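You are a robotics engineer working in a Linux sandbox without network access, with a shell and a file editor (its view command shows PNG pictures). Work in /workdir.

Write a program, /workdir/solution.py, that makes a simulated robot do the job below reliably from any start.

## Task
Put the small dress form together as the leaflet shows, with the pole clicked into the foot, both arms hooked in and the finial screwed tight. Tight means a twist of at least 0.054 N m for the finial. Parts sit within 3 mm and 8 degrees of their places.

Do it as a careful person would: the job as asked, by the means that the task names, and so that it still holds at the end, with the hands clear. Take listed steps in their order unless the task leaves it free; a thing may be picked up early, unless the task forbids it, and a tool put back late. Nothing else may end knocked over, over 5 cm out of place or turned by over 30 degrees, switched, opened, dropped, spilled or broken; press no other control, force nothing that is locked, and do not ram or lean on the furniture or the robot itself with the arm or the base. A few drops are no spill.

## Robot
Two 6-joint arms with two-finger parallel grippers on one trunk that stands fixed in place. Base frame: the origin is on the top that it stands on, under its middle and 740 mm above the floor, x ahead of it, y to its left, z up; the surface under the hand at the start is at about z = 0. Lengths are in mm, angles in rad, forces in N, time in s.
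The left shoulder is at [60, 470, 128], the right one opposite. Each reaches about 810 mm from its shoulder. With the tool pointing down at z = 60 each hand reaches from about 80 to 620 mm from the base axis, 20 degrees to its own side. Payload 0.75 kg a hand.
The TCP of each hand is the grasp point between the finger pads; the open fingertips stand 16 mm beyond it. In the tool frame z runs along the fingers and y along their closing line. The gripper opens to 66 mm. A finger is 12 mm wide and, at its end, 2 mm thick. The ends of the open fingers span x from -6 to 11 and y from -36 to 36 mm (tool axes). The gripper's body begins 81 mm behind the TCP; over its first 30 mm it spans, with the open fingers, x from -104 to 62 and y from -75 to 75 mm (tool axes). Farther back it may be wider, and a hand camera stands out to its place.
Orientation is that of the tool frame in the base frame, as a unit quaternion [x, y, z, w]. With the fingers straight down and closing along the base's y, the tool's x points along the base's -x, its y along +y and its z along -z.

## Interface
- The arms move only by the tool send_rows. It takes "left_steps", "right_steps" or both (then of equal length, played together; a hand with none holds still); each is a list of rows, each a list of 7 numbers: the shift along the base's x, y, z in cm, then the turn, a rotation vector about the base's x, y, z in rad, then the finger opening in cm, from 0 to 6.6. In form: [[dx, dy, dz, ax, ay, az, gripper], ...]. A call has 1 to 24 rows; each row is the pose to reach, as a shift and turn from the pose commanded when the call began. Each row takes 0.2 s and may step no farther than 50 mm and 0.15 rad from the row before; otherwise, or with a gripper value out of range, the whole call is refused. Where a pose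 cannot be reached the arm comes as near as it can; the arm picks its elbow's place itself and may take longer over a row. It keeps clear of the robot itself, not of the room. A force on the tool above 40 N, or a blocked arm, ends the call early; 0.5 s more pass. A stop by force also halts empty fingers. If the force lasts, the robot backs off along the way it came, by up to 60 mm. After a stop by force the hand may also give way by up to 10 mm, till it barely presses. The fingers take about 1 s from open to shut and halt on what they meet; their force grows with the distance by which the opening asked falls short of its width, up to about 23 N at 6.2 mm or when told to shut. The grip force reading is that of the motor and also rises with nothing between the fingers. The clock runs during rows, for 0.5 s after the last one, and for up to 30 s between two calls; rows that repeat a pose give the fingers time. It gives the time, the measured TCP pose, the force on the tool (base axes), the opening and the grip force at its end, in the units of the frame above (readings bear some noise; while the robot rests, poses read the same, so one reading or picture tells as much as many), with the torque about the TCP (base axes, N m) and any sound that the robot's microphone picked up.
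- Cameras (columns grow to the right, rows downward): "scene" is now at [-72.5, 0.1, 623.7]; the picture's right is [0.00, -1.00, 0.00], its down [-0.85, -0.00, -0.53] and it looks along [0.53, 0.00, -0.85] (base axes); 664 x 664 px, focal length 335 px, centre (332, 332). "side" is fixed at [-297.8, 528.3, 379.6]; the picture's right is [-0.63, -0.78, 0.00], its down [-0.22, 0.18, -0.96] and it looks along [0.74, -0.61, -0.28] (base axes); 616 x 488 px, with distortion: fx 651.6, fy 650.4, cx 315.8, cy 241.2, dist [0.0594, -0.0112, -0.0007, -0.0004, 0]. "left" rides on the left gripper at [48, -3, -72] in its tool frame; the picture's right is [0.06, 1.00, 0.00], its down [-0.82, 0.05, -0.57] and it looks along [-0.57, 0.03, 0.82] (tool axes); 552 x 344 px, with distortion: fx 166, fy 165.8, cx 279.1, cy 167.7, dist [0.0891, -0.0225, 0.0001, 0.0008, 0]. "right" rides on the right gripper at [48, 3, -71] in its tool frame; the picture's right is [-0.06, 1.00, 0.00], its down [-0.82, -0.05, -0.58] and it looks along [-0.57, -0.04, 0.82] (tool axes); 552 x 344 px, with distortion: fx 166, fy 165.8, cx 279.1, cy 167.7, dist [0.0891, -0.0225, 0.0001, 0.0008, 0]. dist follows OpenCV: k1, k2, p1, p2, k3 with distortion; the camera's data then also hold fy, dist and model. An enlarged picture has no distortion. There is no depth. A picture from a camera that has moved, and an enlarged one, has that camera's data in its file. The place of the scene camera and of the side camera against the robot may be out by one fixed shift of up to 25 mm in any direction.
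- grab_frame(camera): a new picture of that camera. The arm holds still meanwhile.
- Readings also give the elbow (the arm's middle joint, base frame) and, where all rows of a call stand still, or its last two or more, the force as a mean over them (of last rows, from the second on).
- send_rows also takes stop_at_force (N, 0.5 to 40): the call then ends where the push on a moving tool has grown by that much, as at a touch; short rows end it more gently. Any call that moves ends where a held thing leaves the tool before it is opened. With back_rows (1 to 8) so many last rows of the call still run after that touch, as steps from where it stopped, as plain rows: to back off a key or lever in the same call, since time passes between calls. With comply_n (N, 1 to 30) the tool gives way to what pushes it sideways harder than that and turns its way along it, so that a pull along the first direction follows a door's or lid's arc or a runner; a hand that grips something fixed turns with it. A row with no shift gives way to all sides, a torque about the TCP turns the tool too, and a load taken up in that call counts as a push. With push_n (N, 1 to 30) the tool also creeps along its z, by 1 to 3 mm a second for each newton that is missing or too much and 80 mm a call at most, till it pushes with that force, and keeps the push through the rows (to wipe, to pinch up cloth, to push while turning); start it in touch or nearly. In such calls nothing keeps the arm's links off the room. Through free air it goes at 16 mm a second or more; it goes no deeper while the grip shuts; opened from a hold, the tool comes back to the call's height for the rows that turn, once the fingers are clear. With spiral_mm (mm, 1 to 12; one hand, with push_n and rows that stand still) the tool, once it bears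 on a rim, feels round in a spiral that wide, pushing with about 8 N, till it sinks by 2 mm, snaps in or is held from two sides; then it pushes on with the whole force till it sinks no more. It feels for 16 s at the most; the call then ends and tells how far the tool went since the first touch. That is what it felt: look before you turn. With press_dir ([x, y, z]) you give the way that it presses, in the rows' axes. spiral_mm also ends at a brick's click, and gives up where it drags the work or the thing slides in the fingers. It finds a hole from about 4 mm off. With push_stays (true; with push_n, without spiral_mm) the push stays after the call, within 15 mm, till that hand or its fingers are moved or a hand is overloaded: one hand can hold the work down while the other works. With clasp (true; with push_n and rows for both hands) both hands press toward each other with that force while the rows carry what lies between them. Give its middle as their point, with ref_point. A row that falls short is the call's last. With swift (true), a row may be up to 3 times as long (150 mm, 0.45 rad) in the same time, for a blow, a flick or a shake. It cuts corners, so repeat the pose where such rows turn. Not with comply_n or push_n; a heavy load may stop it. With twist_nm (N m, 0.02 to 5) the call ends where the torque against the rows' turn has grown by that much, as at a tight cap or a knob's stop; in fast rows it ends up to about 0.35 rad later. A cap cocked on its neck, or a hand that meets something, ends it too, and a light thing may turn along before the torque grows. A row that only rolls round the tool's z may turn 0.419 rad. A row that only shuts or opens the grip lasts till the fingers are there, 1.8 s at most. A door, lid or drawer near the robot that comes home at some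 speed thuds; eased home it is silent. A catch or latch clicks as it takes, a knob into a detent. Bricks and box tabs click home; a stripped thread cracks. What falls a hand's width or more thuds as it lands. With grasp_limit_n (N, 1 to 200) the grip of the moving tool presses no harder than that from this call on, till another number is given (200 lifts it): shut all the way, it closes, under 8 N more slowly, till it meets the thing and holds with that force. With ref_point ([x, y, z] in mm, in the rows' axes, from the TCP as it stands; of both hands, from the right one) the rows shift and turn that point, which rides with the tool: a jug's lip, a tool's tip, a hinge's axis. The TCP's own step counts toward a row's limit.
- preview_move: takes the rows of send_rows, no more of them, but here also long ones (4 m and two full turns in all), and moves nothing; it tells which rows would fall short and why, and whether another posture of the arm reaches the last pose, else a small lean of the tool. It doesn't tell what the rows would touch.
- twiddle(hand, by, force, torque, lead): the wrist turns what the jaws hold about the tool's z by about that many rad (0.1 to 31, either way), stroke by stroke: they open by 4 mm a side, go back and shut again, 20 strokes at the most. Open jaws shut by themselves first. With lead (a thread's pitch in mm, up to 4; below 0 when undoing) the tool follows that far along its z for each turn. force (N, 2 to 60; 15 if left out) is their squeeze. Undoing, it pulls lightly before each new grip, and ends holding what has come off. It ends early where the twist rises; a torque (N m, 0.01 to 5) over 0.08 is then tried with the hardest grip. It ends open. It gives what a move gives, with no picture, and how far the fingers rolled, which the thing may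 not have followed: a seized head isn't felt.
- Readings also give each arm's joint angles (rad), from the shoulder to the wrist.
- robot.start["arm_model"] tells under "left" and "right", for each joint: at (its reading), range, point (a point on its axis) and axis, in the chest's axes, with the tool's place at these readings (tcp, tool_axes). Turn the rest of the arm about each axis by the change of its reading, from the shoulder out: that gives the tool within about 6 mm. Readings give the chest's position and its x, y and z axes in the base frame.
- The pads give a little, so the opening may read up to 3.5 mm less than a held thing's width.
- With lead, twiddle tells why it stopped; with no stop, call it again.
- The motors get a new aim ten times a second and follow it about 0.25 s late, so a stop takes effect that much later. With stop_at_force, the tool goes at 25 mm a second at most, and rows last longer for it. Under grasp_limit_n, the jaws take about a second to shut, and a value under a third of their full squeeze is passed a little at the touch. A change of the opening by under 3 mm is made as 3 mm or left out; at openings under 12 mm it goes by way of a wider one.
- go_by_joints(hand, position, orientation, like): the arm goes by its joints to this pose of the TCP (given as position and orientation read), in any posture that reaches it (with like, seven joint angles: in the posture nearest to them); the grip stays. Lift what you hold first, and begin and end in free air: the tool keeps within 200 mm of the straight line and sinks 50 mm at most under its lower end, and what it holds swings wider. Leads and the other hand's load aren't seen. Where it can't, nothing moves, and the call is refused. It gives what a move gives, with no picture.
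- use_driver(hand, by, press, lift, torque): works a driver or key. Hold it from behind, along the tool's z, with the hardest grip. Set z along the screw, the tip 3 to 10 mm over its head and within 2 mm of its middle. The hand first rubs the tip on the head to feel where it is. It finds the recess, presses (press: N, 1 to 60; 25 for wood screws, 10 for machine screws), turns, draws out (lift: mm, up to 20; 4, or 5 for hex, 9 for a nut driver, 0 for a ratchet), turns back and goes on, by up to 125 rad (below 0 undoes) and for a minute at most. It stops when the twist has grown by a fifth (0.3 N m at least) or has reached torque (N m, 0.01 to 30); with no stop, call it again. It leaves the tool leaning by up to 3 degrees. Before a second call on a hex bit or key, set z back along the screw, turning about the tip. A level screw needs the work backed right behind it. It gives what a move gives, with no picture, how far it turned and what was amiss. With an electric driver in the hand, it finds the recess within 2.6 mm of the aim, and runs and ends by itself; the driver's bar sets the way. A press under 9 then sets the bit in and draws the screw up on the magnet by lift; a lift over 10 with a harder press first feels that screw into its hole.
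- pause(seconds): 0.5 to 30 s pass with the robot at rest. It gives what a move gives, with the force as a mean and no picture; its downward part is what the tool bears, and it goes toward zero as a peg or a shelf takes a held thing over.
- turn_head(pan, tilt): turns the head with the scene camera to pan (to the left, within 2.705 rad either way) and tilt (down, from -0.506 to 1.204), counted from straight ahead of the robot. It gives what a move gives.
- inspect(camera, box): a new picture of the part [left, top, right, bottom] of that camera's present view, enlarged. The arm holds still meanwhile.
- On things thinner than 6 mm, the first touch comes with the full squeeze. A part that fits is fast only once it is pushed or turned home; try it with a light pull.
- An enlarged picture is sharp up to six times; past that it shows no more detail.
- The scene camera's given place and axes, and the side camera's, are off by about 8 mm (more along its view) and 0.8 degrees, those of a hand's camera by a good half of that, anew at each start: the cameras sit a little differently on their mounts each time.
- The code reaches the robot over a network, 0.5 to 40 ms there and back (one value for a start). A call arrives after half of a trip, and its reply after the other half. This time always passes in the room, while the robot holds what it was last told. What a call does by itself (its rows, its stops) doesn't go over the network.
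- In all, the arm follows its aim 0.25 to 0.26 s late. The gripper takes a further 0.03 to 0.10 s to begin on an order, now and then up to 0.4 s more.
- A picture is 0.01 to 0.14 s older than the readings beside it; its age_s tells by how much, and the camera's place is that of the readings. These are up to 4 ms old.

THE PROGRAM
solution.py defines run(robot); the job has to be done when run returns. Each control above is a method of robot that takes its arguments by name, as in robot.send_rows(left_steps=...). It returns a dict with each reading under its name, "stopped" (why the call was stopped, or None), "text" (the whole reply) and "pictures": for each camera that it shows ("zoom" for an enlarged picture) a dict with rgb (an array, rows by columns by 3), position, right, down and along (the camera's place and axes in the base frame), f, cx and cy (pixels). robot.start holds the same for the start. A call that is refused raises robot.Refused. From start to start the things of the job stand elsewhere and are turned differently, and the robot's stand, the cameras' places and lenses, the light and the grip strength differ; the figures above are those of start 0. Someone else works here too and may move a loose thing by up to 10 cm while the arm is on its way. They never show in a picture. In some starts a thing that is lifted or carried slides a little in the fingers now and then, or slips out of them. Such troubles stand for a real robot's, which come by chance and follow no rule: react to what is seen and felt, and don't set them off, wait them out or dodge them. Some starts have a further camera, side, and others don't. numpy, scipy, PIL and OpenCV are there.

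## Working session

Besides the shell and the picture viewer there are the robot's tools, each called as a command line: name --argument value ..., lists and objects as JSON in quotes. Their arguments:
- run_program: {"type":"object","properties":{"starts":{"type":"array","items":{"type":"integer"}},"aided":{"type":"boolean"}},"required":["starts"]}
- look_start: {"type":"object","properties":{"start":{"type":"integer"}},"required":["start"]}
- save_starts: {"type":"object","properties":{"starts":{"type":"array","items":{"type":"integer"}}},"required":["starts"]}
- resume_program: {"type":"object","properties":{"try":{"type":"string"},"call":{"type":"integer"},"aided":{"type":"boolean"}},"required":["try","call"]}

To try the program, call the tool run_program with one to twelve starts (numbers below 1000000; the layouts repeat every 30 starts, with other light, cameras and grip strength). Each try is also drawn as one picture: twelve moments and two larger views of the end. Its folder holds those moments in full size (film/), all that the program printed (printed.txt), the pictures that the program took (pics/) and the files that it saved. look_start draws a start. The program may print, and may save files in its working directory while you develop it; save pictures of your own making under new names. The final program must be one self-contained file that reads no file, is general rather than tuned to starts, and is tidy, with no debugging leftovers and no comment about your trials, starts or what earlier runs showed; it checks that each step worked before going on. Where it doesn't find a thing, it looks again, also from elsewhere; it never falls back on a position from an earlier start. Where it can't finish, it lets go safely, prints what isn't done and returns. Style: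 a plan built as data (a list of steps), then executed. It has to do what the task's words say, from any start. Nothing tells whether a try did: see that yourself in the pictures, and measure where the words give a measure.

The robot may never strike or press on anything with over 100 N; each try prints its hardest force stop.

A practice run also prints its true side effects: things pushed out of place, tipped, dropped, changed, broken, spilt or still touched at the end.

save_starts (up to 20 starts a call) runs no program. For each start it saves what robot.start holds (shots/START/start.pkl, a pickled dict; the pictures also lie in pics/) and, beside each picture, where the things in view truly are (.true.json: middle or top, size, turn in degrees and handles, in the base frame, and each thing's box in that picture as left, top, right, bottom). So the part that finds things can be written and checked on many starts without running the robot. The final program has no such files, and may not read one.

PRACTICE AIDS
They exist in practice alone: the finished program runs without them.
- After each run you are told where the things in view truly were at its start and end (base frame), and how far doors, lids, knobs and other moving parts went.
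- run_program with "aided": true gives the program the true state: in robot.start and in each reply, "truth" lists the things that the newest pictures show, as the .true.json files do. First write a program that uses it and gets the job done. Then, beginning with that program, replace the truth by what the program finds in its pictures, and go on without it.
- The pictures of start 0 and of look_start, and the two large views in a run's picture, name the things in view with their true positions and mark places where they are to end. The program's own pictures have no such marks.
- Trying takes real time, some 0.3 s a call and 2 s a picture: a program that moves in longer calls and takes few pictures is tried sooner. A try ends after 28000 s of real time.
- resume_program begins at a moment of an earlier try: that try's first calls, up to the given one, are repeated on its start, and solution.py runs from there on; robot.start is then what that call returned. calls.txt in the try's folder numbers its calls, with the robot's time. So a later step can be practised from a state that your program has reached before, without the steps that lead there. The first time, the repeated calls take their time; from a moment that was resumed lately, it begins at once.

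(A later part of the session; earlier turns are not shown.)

```bash
cd /workdir; cat src/l_work.py src/n_run.py
```

```text
# ---------------------------------------------------------------- basic skills

STANCES = list(product(np.arange(0, 360, 15) * DEG, np.array([20, 45, 60, 75]) * DEG, np.arange(4) * np.pi / 2))


class Worker:
    """Getting ready, getting about, and taking and letting go of parts."""

    def __init__(self, robot):
        self.rig = Rig(robot)
        self.bench = Bench(self.rig)
        self.parts, self.arms = self.bench.parts, self.rig.arms
        self.homes = {arm: arm.readings_for(aimed((230, arm.sign * 400, 330), 0, 0)) for arm in self.arms}

    def holder(self, part):
        return next((arm for arm in self.arms if arm.load is part), None)

    def space(self, arm):
        load = apply(arm.held, arm.load.skin) if arm.load else None
        opening = arm.opening if arm.load else max(arm.opening, arm.grip)
        return Space(arm, self.bench.obstacles([arm.load], [self.rig.other(arm)]), opening, load)

    def go(self, arm, joints, margin=18):
        self.rig.follow(arm, self.space(arm).route(arm.joints, joints, margin))

    def parked(self, arm):
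        return travel(arm.joints, self.homes[arm]) < 0.1

    def park(self, *arms):
        """Takes those of the arms that hold nothing out of the way."""
        for arm in arms:
            if not arm.load and not self.parked(arm):
                self.go(arm, self.homes[arm])

    def clear_view(self):
        """Takes both hands up and out of the way, and finds the board."""
        for arm in self.arms:
            if not self.parked(arm):
                self.rig.follow(arm, [arm.joints, arm.joints - 0.25 * np.eye(6)[1], self.homes[arm]])
            self.rig.anchor(arm)
        self.rig.note(self.rig.robot.turn_head(pan=0.0, tilt=1.0))
        self.rig.place_robot()
        self.bench.furnish()

    def find_parts(self):
        self.bench.search(self.rig.scene_view)
        if len(self.bench.placed()) < 4:
            raise Trouble("the parts are not to be seen")

    def calibrate(self, side):
        """Shows the hand camera the grid from postures that differ as much as they can."""
        arm = next(arm for arm in self.arms if arm.side == side)
        spots = [(x, arm.sign * y, BOARD_TOP) for x in (-90, -20, 50) for y in (60, 150, 240)]
        stances = list(product(np.arange(0, 360, 45) * DEG, (0, 35 * DEG), (0, 60 * DEG, -60 * DEG)))
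        joints = arm.readings_for(np.array([backed(aimed(spot, *stance), 175) for spot in spots for stance in stances]))
        joints = joints[(arm.freedom(joints) > 0.3) & (np.abs(joints[:, [3, 5]]).max(1) < 2)]
        joints = joints[self.space(arm).clearance(joints, 45) >= 45]
        tried = []
        while len(arm.sightings) < 7 and len(tried) < 12:
            if arm.sightings and tried:
                score = np.min([norm((joints - done) * (2, 2, 2, 1, 1.5, 0.6)) for done in tried], 0)
            else:
                tool = arm.world(joints)[0]
                score = -100 * tool[:, 2, 2] - norm(tool[:, :2, 3] - (-40, arm.sign * 150))
                score -= sum((200 * (travel(joints, done) < 0.3) for done in tried), 0)
            tried.append(joints[np.argmax(score)])
            self.go(arm, tried[-1], 40 if len(arm.sightings) < 3 else 25)
            self.rig.sight_grid(arm, self.bench.placed())
        log("calibrated", side, len(arm.sightings), len(tried), arm.errors[:6] / DEG)  # DEV
        self.park(arm)
        if len(arm.sightings) < 4:
            raise Trouble(f"the {side} hand camera does not find the grid")

    def review(self):
        """With empty hands out of the way, checks that all things are where they were, or finds them anew."""
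        self.park(*self.arms)
        if self.bench.form():
            self.bench.follow_form()
        for part in self.bench.strays([p for p in self.bench.placed() if not p.fitted and not self.holder(p)]):
            log("STRAY", part.name)  # DEV
            part.lose()
        if self.bench.missing():
            self.bench.search(self.rig.scene_view)
        elif all(map(self.parked, self.arms)):
            self.bench.memory = self.rig.scene_view()

    def survey(self, arm, spot):
        """Searches the table with a hand's camera from over a spot on the arm's side."""
        target = apply(arm.first_base, (spot[0], arm.sign * spot[1], 0))
        tools = [aimed(target, way * DEG, lean * DEG) @ pose((0, 0, -300), inv(arm.mount())[:3, :3])
                 for way in range(0, 360, 20) for lean in (0, 15, 30)]
        joints = arm.readings_for(np.array(tools))
        rating = np.minimum(arm.freedom(joints), 0.6) * (self.space(arm).clearance(joints) > 25)
        if rating.max() > 0.1 and not arm.load:
            self.go(arm, joints[np.argmax(rating)])
            self.rig.sight_grid(arm, self.bench.placed())
            self.bench.search(lambda points: self.rig.hand_view(arm, points))
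            self.park(arm)

    def examine(self, part):
        """Makes sure, with a hand as a second eye, whether and how a part lies where it was seen."""
        near, bench = part.surroundings(25), self.bench
        watcher = self.watch(near, [part])
        looks = [(self.rig.scene_view(near), 0.3)] + ([(self.rig.hand_view(watcher, near), 2.5)] if watcher else [])
        blockers = bench.blockers(part)
        showing = [len(seen_pieces(part.shape, part.place, looks[0][0], hulls)[0]) for hulls in (blockers, ())]
        views, slack = zip(*looks[::1 if showing[0] > showing[1] / 2 else -1])
        spot = np.r_[part.centre()[:2], part.surroundings(0)[:, 2].min()]
        guesses = part.lookalikes(part.place) + [fit.place for fit in bench.lies(part, views[0], spot)[:10]]
        fit = fit_in_depth(part, guesses, views, blockers, slack)
        log("examine", part.name, fit.share, gap(fit.place, part.place) / spread(1, 1), apply(fit.place, part.middle), lean_of(fit.place) / DEG)  # DEV
        show(views, [(part, fit)], blockers)  # DEV
        if fit.share > 0.55 and bench.vacant(part, fit.place):
            down = rested(part, fit.place, unit(views[0].camera[:3, 3] - spot))
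            part.place, part.sure = part.righted(down if norm(gap(down, fit.place)) < 4 else fit.place), True
        else:
            part.mirages.append(part.centre())
            part.lose()
        self.park(*self.arms)

    def look_for(self, part):
        """Finds a part that has no sure place: with the head, then with each hand from several sides."""
        part.mirages = []
        for arm, spot in [(None, None)] * 3 + list(product(self.arms, ((120, 60), (380, 100), (250, 300)))):
            if part.place is None and arm:
                self.survey(arm, spot)
            elif part.place is None and part.mirages:
                self.bench.search(self.rig.scene_view)
            if part.place is not None and not part.sure:
                self.examine(part)
        if part.place is None:
            raise Trouble(f"the {part.name} is not to be found")

    def posts(self, watcher, near, things, tools):
        """Postures in which a hand sees what the head cannot, how far off things are, each with its worth."""
        other, head, target = self.rig.other(watcher), self.rig.scene_camera[:3, 3], near.mean(0)
        offsets = [pose(-watcher.mount()[:3, 3] - far * rot(-EY * angle * DEG) @ EZ)
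                   for angle in (0, 25) for far in (170, 240, 310)]
        posts = watcher.readings_for(np.array([aimed(target, *stance) @ way for stance in STANCES for way in offsets]))
        posts = posts[(watcher.freedom(posts) > 0.3) & (np.abs(posts[:, [3, 5]]).max(1) < 2.4)]
        busy = [hull for tool in tools for hull in arm_hulls(other, other.readings_for(tool), OPEN)]
        posts = posts[Space(watcher, self.bench.obstacles([], [other]) + busy, OPEN).clearance(posts) > 25]
        view = View(self.rig.plain[watcher.side], None)
        blockers = [self.bench.hulls([thing], [other]) for thing in things]
        for joints in RANDOM.permutation(posts)[:150]:
            own, view.camera = arm_hulls(watcher, joints, OPEN), watcher.camera(joints)
            worth = float(not any(hull.hides(head, near, 0).any() for hull in own))
            for thing, hulls in zip(things, blockers):
                points, tangents = seen_pieces(thing.shape, thing.place, view, hulls + own)[1:3]
                slopes = view.slopes(points, view.frame(points, tangents)[2]) @ unit(target - head)
                worth *= np.abs(slopes[np.all((points >= near.min(0)) & (points <= near.max(0)), 1)]).sum()
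            yield worth, watcher, joints

    def watch(self, near, things, tools=()):
        """Posts an empty hand to watch things near some points, clear of these tool poses of the other; gives it."""
        posts = [post for arm in self.arms if not arm.load for post in self.posts(arm, near, things, tools)]
        worth, watcher, joints = max(posts, key=lambda post: post[0], default=(0, None, None))
        log("watch", len(posts), worth)  # DEV
        if not worth:
            return None
        watcher.grip = OPEN
        self.go(watcher, joints, 25)
        return watcher

    def views(self, arm, points, scene=True, more=()):
        """Enlarged pictures of points from a hand, the head and a watching hand, and how far each may be off.

        The watching hand also takes more sets of points.
        """
        other = self.rig.other(arm)
        views = [(self.rig.hand_view(arm, points), 1.6)] + [(self.rig.scene_view(points), 0.3) for _ in range(scene)]
        if not other.load and not self.parked(other):
            views += [(self.rig.hand_view(other, some), 2.5) for some in (points, *more)]
        return zip(*views)

    def spot(self, arm, part, scene):
        """Fits a part that the hand is about to take; gives its pose as that hand sees it."""
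        giver = self.holder(part)
        views, slack = self.views(arm, part.surroundings(8), scene)
        sigma = part.doubt(2, 3) if giver else part.doubt([2, 2, 1], (2, 2, 4))
        sigma = sigma if scene else part.doubt([1, 1, 0.3], 1)
        blockers = self.bench.blockers(part)
        fit = fit_shapes([(part.shape, part.place, sigma)], views, blockers, slack=slack)[0]
        log("spot", part.name, round(fit.share, 2), gap(fit.place, part.place) / spread(1, 1), fit.shifts[0])  # DEV
        show(views, [(part, fit)], blockers)  # DEV
        if fit.share < 0.45:
            raise Trouble(f"the {part.name} is not where it was")
        part.place = fit.place
        if giver:
            giver.held = inv(giver.tool()) @ part.place
        return shifted(fit.place, fit.shifts[0])

    def reach_for(self, arm, part, grip, width):
        """Brings the open hand round a part; gives the part's pose as that hand sees it."""
        rig = self.rig
        arm.grip = opening_for(width)
        self.go(arm, arm.readings_for(backed(part.place @ grip, STANDOFF)))
        tool = self.spot(arm, part, True) @ grip
        rig.settle(arm, backed(tool, STANDOFF), 2.0, 2)
        rig.glide(arm, backed(tool, 22))
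        rig.settle(arm, backed(tool, 22), 1.5, 3)
        rig.glide(arm, tool, 4)
        seen = self.spot(arm, part, part.name == "pole")
        rig.settle(arm, seen @ grip, 1.2, 4)
        return seen

    def take(self, part, leg):
        """Takes a part from where it lies or from the other hand."""
        arm, giver = leg.arm, self.holder(part)
        seen = self.reach_for(arm, part, leg.grip, leg.width)
        opening = self.rig.jaws(arm, 0, grasp_limit_n=200)
        log("take", part.name, "opening", opening, leg.width)  # DEV
        if not 0.75 * leg.width - 3 < opening < leg.width + 4:
            part.tried.append(leg.grip)
            raise Trouble(f"the fingers did not get the {part.name}")
        held = inv(arm.tool()) @ seen
        if part.name == "pole":
            centre, closing = apply(held, leg.grip[:3, 3]), held[:3, :3] @ leg.grip[:3, 1]
            held = pose(centre, rot(np.cross(closing, EY))) @ pose(-centre) @ held
        arm.load, arm.held = part, shifted(held, -EY * apply(held, leg.grip[:3, 3])[1])
        if giver:
            self.let_go(giver)
            self.park(giver)
        self.lift(arm, 0 if giver else self.bench.headroom(part))
        self.park(self.rig.other(arm))

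    def lift(self, arm, rise):
        """Raises the load till it is seen to hang free. The hand that holds the pole sees neither end of it."""
        part = arm.load
        for _ in range(3):
            if rise and self.rig.glide(arm, shifted(arm.tool(), rise * EZ), 5):
                raise Trouble(f"the {part.name} did not come up")
            if part.name == "pole" and arm.opening > 2:
                self.watch(part.surroundings(0), [part], [shifted(arm.tool(), 100 * EZ)])
            self.regard(arm)
            if not self.bench.rise(part):
                return
            rise = self.bench.rise(part) + part.lift / 2
        raise Trouble(f"the {part.name} does not come free")

    def regard(self, arm, joint=None, near=None, wide=True):
        """Measures how the hand holds its load and, near some points, where the base of a joint stands."""
        part, tool, base = arm.load, arm.tool(), joint and joint.base
        if arm.opening < 2:
            raise Trouble(f"the {part.name} has slipped out of the fingers")
        whole = part.surroundings(8)
        long = joint and np.ptp(whole[:, 2]) > 100
        views, slack = self.views(arm, near if joint else whole, more=[whole] if long else [])
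        blockers = self.bench.blockers(part, base)

        def fitted(slip, reaches):
            bodies = [(part.shape, nudge(tool, slip) @ arm.held, part.doubt(2.5, 3))]
            bodies += [(base.shape, joint.origin, base.doubt([1, 1, 0.1], (0.1, 0.1, 2)))] if base else []
            return fit_shapes(bodies, views, blockers, reaches, slack)

        fits = fitted(np.zeros(6), REACHES[0 if wide else 1:])
        for swings, slides, doubtful in (((0,), part.slides, 1.1 * wide), ((-6, -3, 3, 6), (0,), 0.85 * wide),
                                         (range(-24, 25, 4), part.slides[::-2], 0.6),
                                         (range(-64, 65, 4), part.slides[::-3], 0.5)):
            if fits[0].share < doubtful:
                slips = [np.r_[slide * EZ, swing * DEG * tool[:3, 1]] for swing in swings for slide in slides]
                best = max((fitted(slip, REACHES) for slip in slips), key=lambda some: some[0].evidence)
                fits = best if best[0].evidence > fits[0].evidence + 8 + 0.05 * fits[0].count else fits
        for thing, fit in zip((part, base), fits):  # DEV
            log("regard", thing.name, round(fit.share, 2), gap(fit.place, thing.place) / spread(1, 1), fit.shifts[0], fit.shifts[2:3])  # DEV
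        show(views, list(zip((part, base), fits)), blockers)  # DEV
        if fits[0].share < 0.5:
            raise Trouble(f"the {part.name} is not in the hand as it was")
        part.place, arm.held = fits[0].place, inv(tool) @ fits[0].place
        if base:
            if fits[1].share < 0.4:
                raise Trouble(f"the {base.name} is not where it was")
            self.bench.move(base, fits[1].place)
            if norm(gap(base.place, joint.origin) / spread(2, 2)) > 1:
                joint.origin = base.place

    def let_go(self, arm):
        arm.load = None
        self.rig.jaws(arm, opening_for(arm.opening) if arm.grip == 0 else arm.grip)
        self.rig.glide(arm, backed(arm.tool(), STANDOFF), 5)

    def sink(self, arm, place, goal, step, lag, steer=0.0):
        """Lowers the load in steps to a height over a pose, or till it lags too far; gives the height it has then.

        Steer is the share of the sideways error that each step makes up for.
        """
        height = reached = arm.load.place[2, 3] - place[2, 3]
        bias = np.zeros(6)
        while reached > goal and reached - height < lag:
            height = max(height - step, min(height - 3, goal - 5))
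            aim = nudge(place, bias + np.r_[height * EZ, 0, 0, 0]) @ inv(arm.held)
            stopped = self.rig.glide(arm, aim, 4, learn=False)
            miss = gap(place, arm.load.place)
            bias, reached = bias + steer * miss * (1, 1, 0, 1, 1, 1), -miss[2]
            if stopped:
                break
        log("sink", round(height), -miss / spread(1, 1) if "miss" in locals() else "", arm.force)  # DEV
        return reached

    def ease(self, arm):
        """Takes the pressure off the load."""
        self.rig.drive(arm, [arm.joints], learn=False)

    def put_down(self, leg):
        arm, place, part = leg.arm, leg.stop.place, leg.arm.load
        self.go(arm, arm.readings_for(shifted(place, 35 * EZ) @ inv(arm.held)))
        self.regard(arm)
        self.rig.settle(arm, shifted(place, 15 * EZ) @ inv(arm.held), 1.5, 3)
        self.sink(arm, place, 0.5, 6, 7)
        self.ease(arm)
        self.let_go(arm)
        self.spot(arm, part, True)

    def fetch(self, part, goals):
        """Gets a part into a hand in a way that suits one of the goals; gives the last leg."""
        for _ in range(6):
            legs = Planner(self.bench, part, goals).legs()
            log("plan", part.name, [(l.arm.side, l.stop.kind, int(l.width), l.grip[:3, 2:].T.round(1).tolist()) for l in legs])  # DEV
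            if not legs:
                if self.holder(part):
                    self.set_aside(self.holder(part))
                raise Trouble(f"no grip brings the {part.name} to its place")
            for leg in legs:
                self.park(self.rig.other(leg.arm))
                if leg.arm.load is not part:
                    self.take(part, leg)
                if leg.stop.kind == "lying":
                    self.put_down(leg)
                elif leg.slipped() or leg.stop.kind == "hand":
                    break
                elif leg.stop.kind == "air":
                    self.go(leg.arm, leg.arm.readings_for(leg.stop.place @ inv(leg.arm.held)))
                else:
                    return leg
        raise Trouble(f"the {part.name} could not be brought into a good grip")

    def withdraw(self, arm):
        """After a mishap, takes a hand out from among things: straight up with a load, else back along its fingers."""
        if arm.load and self.rig.jaws(arm, 0) < 2:
            arm.load.lose()
            arm.load = None
        if arm.load:
            try:
                self.lift(arm, self.bench.rise(arm.load) + 12)
            except Trouble as trouble:
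                print(trouble)
                self.set_aside(arm)
        elif arm.grip == 0 or self.space(arm).clearance(arm.joints)[0] < 10:
            self.let_go(arm)

    def set_aside(self, arm):
        """Lowers the load as it hangs till it touches, on the nearest free place if it is free, and lets it go."""
        part = arm.load
        if arm.opening > 2 and not self.bench.rise(part):
            spots, room = self.bench.open_spots(part)
            away = norm(spots - part.centre())
            for spot in spots[np.argsort(away / 10 - np.minimum(room, 90))][:40]:
                place = rested(part, shifted(part.place, spot - part.centre()))
                tools = np.array([shifted(place, height * EZ) @ inv(arm.held) for height in (50, 25, 5)])
                if np.isfinite(strain(arm, tools)) and self.space(arm).clearance(arm.readings_for(tools)).min() > 0:
                    self.go(arm, arm.readings_for(tools[0]))
                    self.sink(arm, place, -15, 6, 9)
                    self.ease(arm)
                    break
        self.let_go(arm)
        part.lose()

    def recover(self):
        for arm in sorted(self.arms, key=lambda arm: arm.load is not None):
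            if not self.parked(arm):
                self.withdraw(arm)
        self.park(*self.arms)
        if self.rig.scene_camera is not None and all(map(self.parked, self.arms)) and self.rig.follow_board():
            self.bench.furnish()
# ---------------------------------------------------------------- the plan

ATTEMPTS = 6
PLAN = [
    ("find the board", Builder.clear_view),
    ("find the parts", Builder.find_parts),
    ("measure the left arm", Builder.calibrate, "left"),
    ("measure the right arm", Builder.calibrate, "right"),
    ("set the pole into the foot", Builder.fit, "pole"),
    ("click the pole home", Builder.click, "pole"),
    ("slide on the stem", Builder.fit, "stem"),
    ("slide on the hip block", Builder.fit, "hip"),
    ("slide on the waist block", Builder.fit, "waist"),
    ("slide on the chest block", Builder.fit, "chest"),
    ("slide on the shoulder block", Builder.fit, "shoulder"),
    ("hook in the first arm", Builder.hook, "first arm"),
    ("hook in the second arm", Builder.hook, "second arm"),
    ("slide on the neck block", Builder.fit, "neck"),
    ("slide on the neck plate", Builder.fit, "plate"),
    ("set the finial on the pole", Builder.fit, "finial"),
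    ("screw the finial tight", Builder.tighten, "finial"),
    ("check the form", Builder.inspect),
]


def succeeds(builder, title, action, *arguments):
    """Tries a step. Whatever breaks it off, the hands still have to be brought to safety afterwards."""
    try:
        action(builder, *arguments)
    except Exception as trouble:
        if not isinstance(trouble, (Trouble, builder.rig.robot.Refused)): log("Traceback", __import__("traceback").format_exc())  # DEV
        print(f"{title}: {trouble}")
        return False
    return True


def carry_out(builder, step):
    for _ in range(ATTEMPTS):
        if succeeds(builder, *step):
            return True
        trouble_hook(builder, step)  # DEV
        succeeds(builder, "get clear", Builder.recover)
    return False


def run(robot):
    builder = Builder(robot)
    for number, step in enumerate(PLAN):
        if not carry_out(builder, step):
            succeeds(builder, "let go", Builder.stand_down)
            print("Not done:", "; ".join(title for title, *_ in PLAN[number:]))
            return
    print("The dress form is together.")
```

```bash
cd /workdir; cat src/e_parts.py src/j_bench.py
```

```text
# ---------------------------------------------------------------- the parts of the kit

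HOLE = 9.6
POLE_LENGTH, STUD_LENGTH, SOCKET_TOP, SOCKET_FLOOR = 228.0, 11.0, 45.0, 15.4
ARM_HOLE, PEG_LENGTH, LIMB_OFFSET = 31.0, 16.0, 24.5
HOLDER = pose((105, 135, BOARD_TOP))
TINTS = {"cream": (0.5, -0.09, 0.05), "wood": (-0.4, 0.22, 0.22), "brass": (-0.25, 0.12, 0.61),
         "black": (-0.42, -0.11, -0.1), "board": (0, 0, 0)}
FLIPPED, ON_SIDE = pose(rotation=rot(EX * np.pi)), pose(rotation=rot(EX * np.pi / 2))
PADS = ((3.5, 4), (3.5, 9), (6, 13), (0.5, 13))
FINGERTIPS = ((3.5, 14.5), (6.5, 14.5), (0, 14.5))


def grips_at(contacts, pads):
    """Tool poses, widths and costs of the grips from all round that close on contacts (point, line, width, cost)."""
    grips = []
    for point, closing, width, cost in contacts:
        across = unit(np.cross(closing, EZ if abs(closing[2]) < 0.9 else EX))
        for angle, side in product(np.arange(0, 360, 5) * DEG, (closing, -closing)):
            along = rot(closing * angle) @ np.cross(closing, across)
            frame = pose(point, np.c_[np.cross(side, along), side, along])
            grips += [(frame @ pose((-x, 0, -z)), width, cost + 0.4 * rank) for rank, (x, z) in enumerate(pads)]
    return grips


class Part:
    """A part of the kit: its shape, its colour, the turns that leave it alike, its grips, and where it is now.

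    Rests are the ways in which it usually lies; spare grips serve where it has fallen some other way.
    """

    def __init__(self, name, shape, tint, fold, grips, spare=(), rests=(np.eye(4),)):
        self.name, self.shape, self.tint, self.fold = name, shape, tint, fold
        self.grips, self.spare, self.rests = grips, list(spare), rests
        self.skin = np.vstack([hull.skin(6) for hull in shape.hulls])
        self.middle, self.size = (self.skin.min(0) + self.skin.max(0)) / 2, np.ptp(self.skin, axis=0)
        self.lift, self.slides = (90.0, np.arange(-96, 37, 6)) if name == "pole" else (45.0, np.arange(-12, 7, 6))
        self.place, self.fitted, self.sure, self.tried, self.mirages = None, False, False, [], []

    def lose(self):
        self.place, self.fitted, self.sure = None, False, False

    def hulls(self, place=None):
        return [hull.at(self.place if place is None else place) for hull in self.shape.hulls]

    def centre(self):
        return apply(self.place, self.middle)

    def surroundings(self, margin):
        points = apply(self.place, self.skin)
        return np.vstack([points - margin, points + margin])

    def doubt(self, shift, turn):
        """How far a fit may move the part. Upright, pole and finial show too little of their turn to go by."""
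        blind = self.name in ("pole", "finial") and (self.place is None or lean_of(self.place) < 0.5)
        return spread(shift, turn * np.array([1, 1, 0.02 if blind else 1]))

    def turns(self):
        return [upright((0, 0, 0), 2 * np.pi * k / self.fold) for k in range(self.fold)]

    def turned(self, place, turn):
        """A pose turned about the middle of the part."""
        return nudge(place @ pose(self.middle), np.r_[0, 0, 0, turn]) @ pose(-self.middle)

    def lookalikes(self, place):
        """Poses in which the part has much the same outline; a ball-like one has it in all."""
        yaws = np.arange(0, 360 / min(self.fold, 4), 45) * DEG
        turns = [rotvec(rot(EZ * yaw) @ rot(EX * over)) for yaw in yaws for over in (0, np.pi)]
        if self.size.max() < 1.15 * self.size.min():
            turns += list(Rotation.random(90, random_state=0).as_rotvec())
        return [place @ self.turned(np.eye(4), turn) for turn in turns]

    def righted(self, place):
        """A pose, turned over if that makes no difference and brings the top up."""
        return place @ self.turned(np.eye(4), EX * np.pi) if self.name == "neck plate" and place[2, 2] < 0 else place

    def apart(self, first, second):
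        """The angle between two poses, less the turns that leave the part alike."""
        between = inv(first) @ second
        return np.hypot(lean_of(between), wrap(yaw_of(between), 2 * np.pi / self.fold))


def round_rings(*profile):
    return [(z, radius, radius) for z, radius in profile]


def bearing(degrees):
    return rot(EZ * degrees * DEG) @ EX


def block(name, tint, rings, heights, band=None, holes=(), pads=PADS):
    """A part with a square hole that slides down the pole; its long axis is x."""
    shape = Shape().loft(rings).hole(0, rings[-1][0], HOLE).hole(0, 0, HOLE, -1)
    for x in holes:
        shape.hole(x, rings[-1][0], 6.6)
    if band:
        shape.band(rings, *band)
    z, a, b = np.array(rings, float).T
    if 0 < a.max() - b.max() < 3:
        shape.seams(rings)
    ways = (90,) if a.max() > 30 else (90, 0) if a.max() > b.max() else range(0, 180, 30)
    contacts = [(EZ * h, bearing(way), 2 * (a if way == 0 else b).max(), 0.3 * rank)
                for rank, h in enumerate(heights) for way in ways]
    spare = [(np.array([x, y, z[-1] / 2]), EZ, z[-1], 2) for x in (-22, 22) for y in (-8, 8) if a.max() > 30]
    spare += [(EZ * heights[0], bearing(way), a.max() + b.max(), 2) for way in (30, 60, 120, 150) if len(ways) == 2]
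    part = Part(name, shape, tint, 2 if a.max() > b.max() else 4, grips_at(contacts, pads), grips_at(spare, PADS[:2]))
    part.height = z[-1]
    return part


def foot():
    disc = round_rings((0, 65.2), (9, 66), (10.8, 65.1), (15, 48))
    shape = Shape().loft(disc, 96, rims=(0.5, 0)).loft([(15, 14, 14), (SOCKET_TOP, 14, 14)], 4, rims=(0, 1))
    return Part("foot", shape.hole(0, SOCKET_TOP, HOLE), "black", 4, [])


def pole():
    top = POLE_LENGTH - STUD_LENGTH
    shape = Shape().loft([(0, 4.5, 4.5), (top - 1.6, 4.5, 4.5), (top, 3.2, 3.2)], 4)
    shape.loft([(top, 2.8, 2.8), (POLE_LENGTH - 1.6, 2.8, 2.8), (POLE_LENGTH, 1.9, 1.9)], 12, rims=(0, 0.5))
    contacts = [(EZ * h, way, 9.0, (h - 65) / 30) for h in (65, 100, 130, 165, 195) for way in (EX, EY)]
    middle = [(EZ * POLE_LENGTH / 2, way, 9.0, 2) for way in (EX, EY)]
    return Part("pole", shape, None, 4, grips_at(contacts, PADS[:3]), grips_at(middle, FINGERTIPS), (ON_SIDE,))


def stud_grips():
    return grips_at([((POLE_LENGTH + 2) * EZ, way, 6.0, 0) for way in (EX, EY)], PADS[1:2])


def padded_arm():
    """Its origin is where the peg leaves the bracket; the limb hangs down at -x."""
    limb = round_rings((-103, 4), (-98.6, 6.9), (-29, 9.3), (2.6, 9.55), (7.5, 5.3))
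    bracket = round_rings((0, 0.3), (1, 2.5), (3.5, 3.5), (4.1, 3.5), (6.6, 2.5), (7.6, 0.3))
    beside = pose(-EX * LIMB_OFFSET)
    shape = Shape().loft(limb, 24, beside, rims=(0.5, None)).band(limb, -90, -86, 24, beside)
    shape.loft(bracket, 16, pose(-10.4 * EX), rims=(None, None), flats=(15.9, 6.1))
    shape.loft(round_rings((-PEG_LENGTH, 1.8), (1 - PEG_LENGTH, 3), (0, 3)), 4, rims=(None, 0))
    contacts = [(np.array([-LIMB_OFFSET, 0, z]), bearing(way), width, cost + 0.3 * (way % 90 > 0))
                for z, width, cost in ((-8, 19, 0), (-35, 18, 0), (-60, 16, 0.3), (-82, 15, 2.0))
                for way in (0, 20, 90, 160)]
    contacts.append((np.array([-12.0, 0, 3.5]), EX, 43.0, 0.5))
    spare = [(point, bearing(way), width, 2) for point, _, width, _ in contacts[4:12:4] for way in (45, 65, 115, 135)]
    grips = (grips_at(some, (*PADS[:2], (3.5, 12))) for some in (contacts, spare))
    return Part("padded arm", shape, "cream", 1, *grips, (ON_SIDE, inv(ON_SIDE)))


def finial():
    rings = round_rings((0, 11), (5, 13.4), (15, 13.5), (22.1, 9), (25, 3.4))
    contacts = [(EZ * 12, bearing(way), 27.0, 0) for way in range(0, 180, 30)]
    shape = Shape().loft(rings, 32, rims=(0.5, None)).hole(0, 0, 6.4, -1, 16)
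    return Part("finial", shape, "wood", 12, grips_at(contacts, PADS[1:]))


def kit():
    return {
        "foot": foot(), "pole": pole(), "first arm": padded_arm(), "second arm": padded_arm(), "finial": finial(),
        "stem": block("wooden stem", "wood", [(0, 13, 13), (12, 16, 16), (30, 12, 12)], (13, 16)),
        "hip": block("hip block", "cream", [(0, 41, 28), (20, 42, 29), (38, 39, 27)], (20, 24), (18.7, 21)),
        "waist": block("waist block", "cream", [(0, 39, 27), (13.5, 35.5, 24.7), (27, 31, 22)], (15, 18),
                       (22.6, 24.9)),
        "chest": block("chest block", "cream", [(0, 31, 22), (23.7, 38.6, 28.3), (34, 40, 28)], (24, 27),
                       (25.8, 28.1)),
        "shoulder": block("shoulder block", "cream", [(0, 40, 28), (16, 44, 23), (27, 43, 16)], (15, 18),
                          holes=(ARM_HOLE, -ARM_HOLE)),
        "neck": block("neck block", "cream", [(0, 16.5, 15.5), (22, 12, 12)], (12, 15)),
        "plate": block("neck plate", "brass", [(0, 13.5, 13.5), (9, 13.5, 13.5)], (6.5, 7.5), pads=PADS[2:]),
    }
# ---------------------------------------------------------------- what is where

MAST = Hull(np.vstack([ring(0, 14, 14, 8), ring(714, 14, 14, 8) - 162 * EX]))
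MAST_BERTH = Hull(np.vstack([ring(0, 56, 56, 8), ring(80, 56, 56, 8), ring(714, 45, 45, 8) - 162 * EX]))


def board_colour(views):
    points = np.array([(x, y, BOARD_TOP) for x in range(-150, 100, 10) for y in range(-330, 330, 10)])
    return np.median(np.vstack([sample(view.log, view.project(points[view.sees(points)])) for view in views]), 0)


def find_cloth(view):
    """Hulls round the red cloth that may lie beside the board."""
    table = np.array([(x, y, 30.0) for x in range(-300, 400, 8) for y in range(-700, 700, 8) if abs(y) > 330])
    tint = tint_of(sample(view.log, view.project(table)), board_colour([view]))
    red = table[view.sees(table) & (tint[:, 1] > 0.3) & (tint[:, 2] < 0.05)]
    margin = box((-20, 20), (-12, 12), (-30, 45)).corners
    patches = [red[side * red[:, 1] > 0] for side in (1, -1)]
    return [Hull(np.vstack([patch + corner for corner in margin])) for patch in patches if len(patch) > 40]


class Album:
    """Enlarged pictures from a camera that stands still; a new one is taken only where none shows the points."""

    def __init__(self, look, margin):
        self.look, self.margin, self.views = look, margin, []

    def showing(self, points):
        for view in self.views:
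            if view.sees(points, 25).all():
                return view
        self.views.append(self.look(np.vstack([points - self.margin, points + self.margin])))
        return self.views[-1]


class Bench:
    """The parts and the other things on the table, as last seen."""

    def __init__(self, rig):
        self.rig, self.parts, self.fixed, self.memory = rig, kit(), [], None

    def furnish(self):
        """Notes what stands about: holder, leaflet, the robot's own mast and feet, and the cloth."""
        leaflet = Hull([(x, y, z) for x, z in ((153, 0), (355, 0), (355, 277), (240, 277)) for y in (-214, 214)])
        robot = [MAST, cylinder((0, 0), 52, 0, 50)]
        for x, y, _ in (arm.shoulder for arm in self.rig.arms):
            robot += [cylinder((x, y), 108, 0, 22), cylinder((x, y), 72, 0, 75)]
            robot.append(box((x - 215, x), (y - 72, y + 72), (0, 65)))
        self.fixed = [box((-14, 14), (-14, 14), (0, 28)).at(HOLDER), leaflet]
        self.fixed += [hull.at(self.rig.arms[0].first_base) for hull in robot]
        self.fixed += find_cloth(self.rig.scene_view())

    def placed(self):
        return [part for part in self.parts.values() if part.place is not None]

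    def missing(self):
        return [part for part in self.parts.values() if part.place is None]

    def hulls(self, without=(), arms=()):
        return (self.fixed + [hull for part in self.placed() if part not in without for hull in part.hulls()]
                + [hull for arm in arms for hull in arm_hulls(arm, arm.joints, arm.opening)])

    def obstacles(self, without=(), arms=()):
        """What a moving arm has to keep clear of."""
        return self.hulls(without, arms) + [MAST_BERTH.at(self.rig.arms[0].first_base)]

    def blockers(self, *parts):
        return self.hulls(parts, self.rig.arms)

    def form(self):
        return [part for part in self.placed() if part.fitted]

    def move(self, part, place):
        """Notes a new pose; the parts that are fitted together shift as one."""
        shift = (apply(place, part.middle) - part.centre()) * (1, 1, 0)
        for other in self.form() if part.fitted else ():
            other.place = shifted(other.place, shift)
        part.place = place

    def hangs_free(self, part, height):
        """Whether a part, raised by a height, is clear of everything."""
        place = shifted(part.place, height * EZ)
        points = apply(place, part.skin)
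        others = np.vstack([apply(other.place, other.skin) for other in self.placed() if other is not part])
        pairs = [(hull, points) for hull in self.hulls([part])] + [(hull, others) for hull in part.hulls(place)]
        return (points[:, 2] - floor_under(points)).min() > 4 and all(h.distance(p).min() > 4 for h, p in pairs)

    def rise(self, part):
        """By how much a part has to be raised to hang free."""
        return next((height for height in range(0, 400, 5) if self.hangs_free(part, height)), 0)

    def headroom(self, part):
        """How far to lift a part from where it lies: less than usual under an overhang, more on the pole."""
        height = self.rise(part)
        goal = max(part.lift, height + 12)
        while height < goal and self.hangs_free(part, height + 5):
            height += 5
        return min(height, goal) if height > 15 else goal

    def open_spots(self, part):
        """Points over the board, and how far each lies from all things but one part."""
        spots = np.array(list(product(range(-140, 100, 35), range(-280, 281, 40), [BOARD_TOP + 15])), float)
        return spots, np.min([hull.distance(spots + EZ * up) for hull in self.hulls([part]) for up in (0, 80)], 0)

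    def follow_form(self):
        """Fits the foot and all that is on it as one body, near where it was or, failing that, farther off."""
        foot, form, shape = self.parts["foot"], self.form(), Shape()
        for part in form:
            if part.name != "padded arm":
                part.place = upright((*foot.place[:2, 3], part.place[2, 3]), yaw_of(part.place))
            shape.add(part.shape, inv(foot.place) @ part.place)
        corners, blockers = np.vstack([hull.corners for hull in shape.hulls]), self.blockers(*form)
        for reach, turn in ((0, 8), (120, 180)):
            margin = np.array([reach + 15, reach + 15, 0])
            view = self.rig.scene_view(np.vstack([apply(foot.place, corners) + way * margin for way in (1, -1)]))
            maps, ticks = edge_maps(view), np.arange(-reach, reach + 1, 40)
            guesses = [slide_over(view, maps, shape, nudge(foot.place, np.r_[x, y, 0, 0, 0, yaw * DEG]), blockers, 25)
                       for x in ticks for y in ticks for yaw in sorted(range(-turn, turn + 1, 2 + turn // 10), key=abs)]
            fits = [fit_shapes([(shape, guess, spread([4, 4, 0.1], [0.1, 0.1, 6]))], [view], blockers, REACHES[:4])[0]
                    for _, guess in sorted(guesses, key=lambda guess: -guess[0])[:2 + reach // 10]]
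            fit = max(fits, key=lambda fit: fit.share - 0.02 * norm(gap(fit.place, foot.place)[3:]))
            log("form", reach, fit.share, gap(fit.place, foot.place) / spread(1, 1))  # DEV
            if fit.share > 0.5:
                carried = upright((*fit.place[:2, 3], BOARD_TOP), yaw_of(fit.place)) @ inv(foot.place)
                for part in form:
                    part.place = carried @ part.place
                return
        raise Trouble("the foot is not to be seen")

    def find_standing_pole(self):
        """Looks for the pole in its holder and in the foot; in both it may lean."""
        pole, foot, leans = self.parts["pole"], self.parts["foot"], np.arange(-4, 4.1, 0.5) * DEG
        for stand in [HOLDER] + ([foot.place @ pose(SOCKET_FLOOR * EZ)] if foot.fitted else []):
            view = self.rig.scene_view(apply(stand, pole.skin))
            maps, blockers = edge_maps(view), self.blockers(pole)
            guesses = [slide_over(view, maps, pole.shape, nudge(stand, np.r_[0, 0, 0, a, b, 0]), blockers, 2)
                       for a in leans for b in leans[::2]]
            body = (pole.shape, max(guesses, key=lambda guess: guess[0])[1], pole.doubt([0.7, 0.7, 0.3], 2))
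            fit = fit_shapes([body], [view], blockers, REACHES[1:])[0]
            log("standing pole", fit.share, gap(fit.place, stand) / spread(1, 1))  # DEV
            if fit.share > 0.55:
                pole.place, pole.fitted, pole.sure = fit.place, stand is not HOLDER, True
                return

    def strays(self, parts, least=0.55):
        """Those of the parts of which the head sees less than a share of the edges where they were."""
        wide, close = Album(self.rig.scene_view, np.array([110, 110, 0])), Album(self.rig.scene_view, 12)

        def there(part, album):
            view, blockers = album.showing(apply(part.place, part.skin)), self.blockers(part)
            body = (part.shape, part.place, part.doubt([1, 1, 0.2], 1))
            return (len(seen_pieces(part.shape, part.place, view, blockers)[0]) < 20
                    or fit_shapes([body], [view], blockers, REACHES[1:])[0].share > least)

        return [part for part in parts if not there(part, wide) and not there(part, close)]

    def search(self, look):
        """Looks over the whole table for the parts that have no place; look gives a view of some points."""
        if self.parts["pole"].place is None:
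            self.find_standing_pole()
        if not self.missing():
            return
        views = [look(np.array([(x, y, 0) for x in xs for y in ys])) for xs in ((MAP_X[0], -110), (-130, MAP_X[1]))
                 for ys in ((MAP_Y[0], 10), (-10, MAP_Y[1]))]
        album = Album(look, 12)
        self.find_usual([part for part in self.missing() if part.name == "foot"], views, album)
        self.find_usual(self.missing(), views, album)
        for part in self.missing():
            spots = self.changes() + [spot for spot, _ in odd_spots(views, self.blockers())]
            self.find_fallen(part, spots, album, board_colour(views))

    def changes(self):
        """Spots where the table looks otherwise than when all things were last seen in their places."""
        if self.memory is None:
            return []
        arms = [hull for arm in self.rig.arms for hull in arm_hulls(arm, arm.joints, OPEN)]
        return changed_spots(self.memory, self.rig.scene_view(), self.hulls(), arms)

    def find_usual(self, parts, views, album):
        """Finds those of some parts that lie on the floor as they usually do."""
        maps, board, blockers, found = [edge_maps(view) for view in views], board_colour(views), self.blockers(), []
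        for spot, size in odd_spots(views, blockers) if parts else ():
            k = np.argmin([np.abs(view.project(spot) - view.size / 2).max() for view in views])
            kinds = {part.name: part for part in parts if size > 0.2 * part.size[:2].min()}.values()
            guesses = [(*hunch(views[k], maps[k], part, spot, rest, blockers), part)
                       for part in kinds for rest in part.rests]
            guesses = [(score, place, part) for score, place, part in guesses
                       if score > 0.3 and tint_at(part, place, views[k], board, blockers) == part.tint]
            for score, place, part in guesses:
                if score > 0.75 * max(guess[0] for guess in guesses):
                    view = album.showing(apply(place, part.skin))
                    fit = fit_lying(part, place, view, blockers)
                    found.append((trust(part, fit, view), fit, part.name))
        for share, fit, name in sorted(found, key=lambda f: -f[0] * f[1].count ** 0.1):
            part = next((part for part in parts if part.name == name and part.place is None), None)
            if part and share > 0.7 and fit.count > 18 and self.vacant(part, fit.place):
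                log("found", name, share, apply(fit.place, part.middle), lean_of(fit.place) / DEG)  # DEV
                part.place, part.sure = fit.place, self.memory is None and name != "neck block"

    def lies(self, part, view, spot):
        """Fits, the best first, of a part that lies in whatever way near a spot."""
        blockers = self.blockers(part)
        guesses = any_lies(part, view, spot, [other for other in self.placed() if other is not part])
        return sorted((fit_loosely(part, guess, [view], blockers) for guess in guesses), key=lambda fit: -fit.evidence)

    def find_fallen(self, part, spots, album, board):
        """Takes the best match of a part near any of some spots for its place, till a second look tells more."""
        best, reach = 0.55, 0.6 * norm(part.size) + 25
        for spot in spots if part.grips else ():
            around = spot + box((-reach, reach), (-reach, reach), (0, 30)).corners
            if best < 0.85 and album.showing(around).sees(spot):
                view = album.showing(around)
                fit = self.lies(part, view, spot)[0]
                if (trust(part, fit, view) > best and fit.count > 18 and self.vacant(part, fit.place)
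                        and tint_at(part, fit.place, view, board, self.blockers()) != "black"):
                    best, found = trust(part, fit, view), fit.place
        if best > 0.55:
            log("fallen", part.name, best, apply(found, part.middle), lean_of(found) / DEG, len(spots))  # DEV
            part.place, part.sure = found, False

    def vacant(self, part, place):
        """Whether a pose is clear of other things and of the places where the part was wrongly seen."""
        points, hulls = apply(place, part.skin), self.hulls([part])
        return (all(np.mean(hull.distance(points) < 0) < 0.15 for hull in hulls)
                and all(norm(apply(place, part.middle) - mirage) > 15 for mirage in part.mirages))
```

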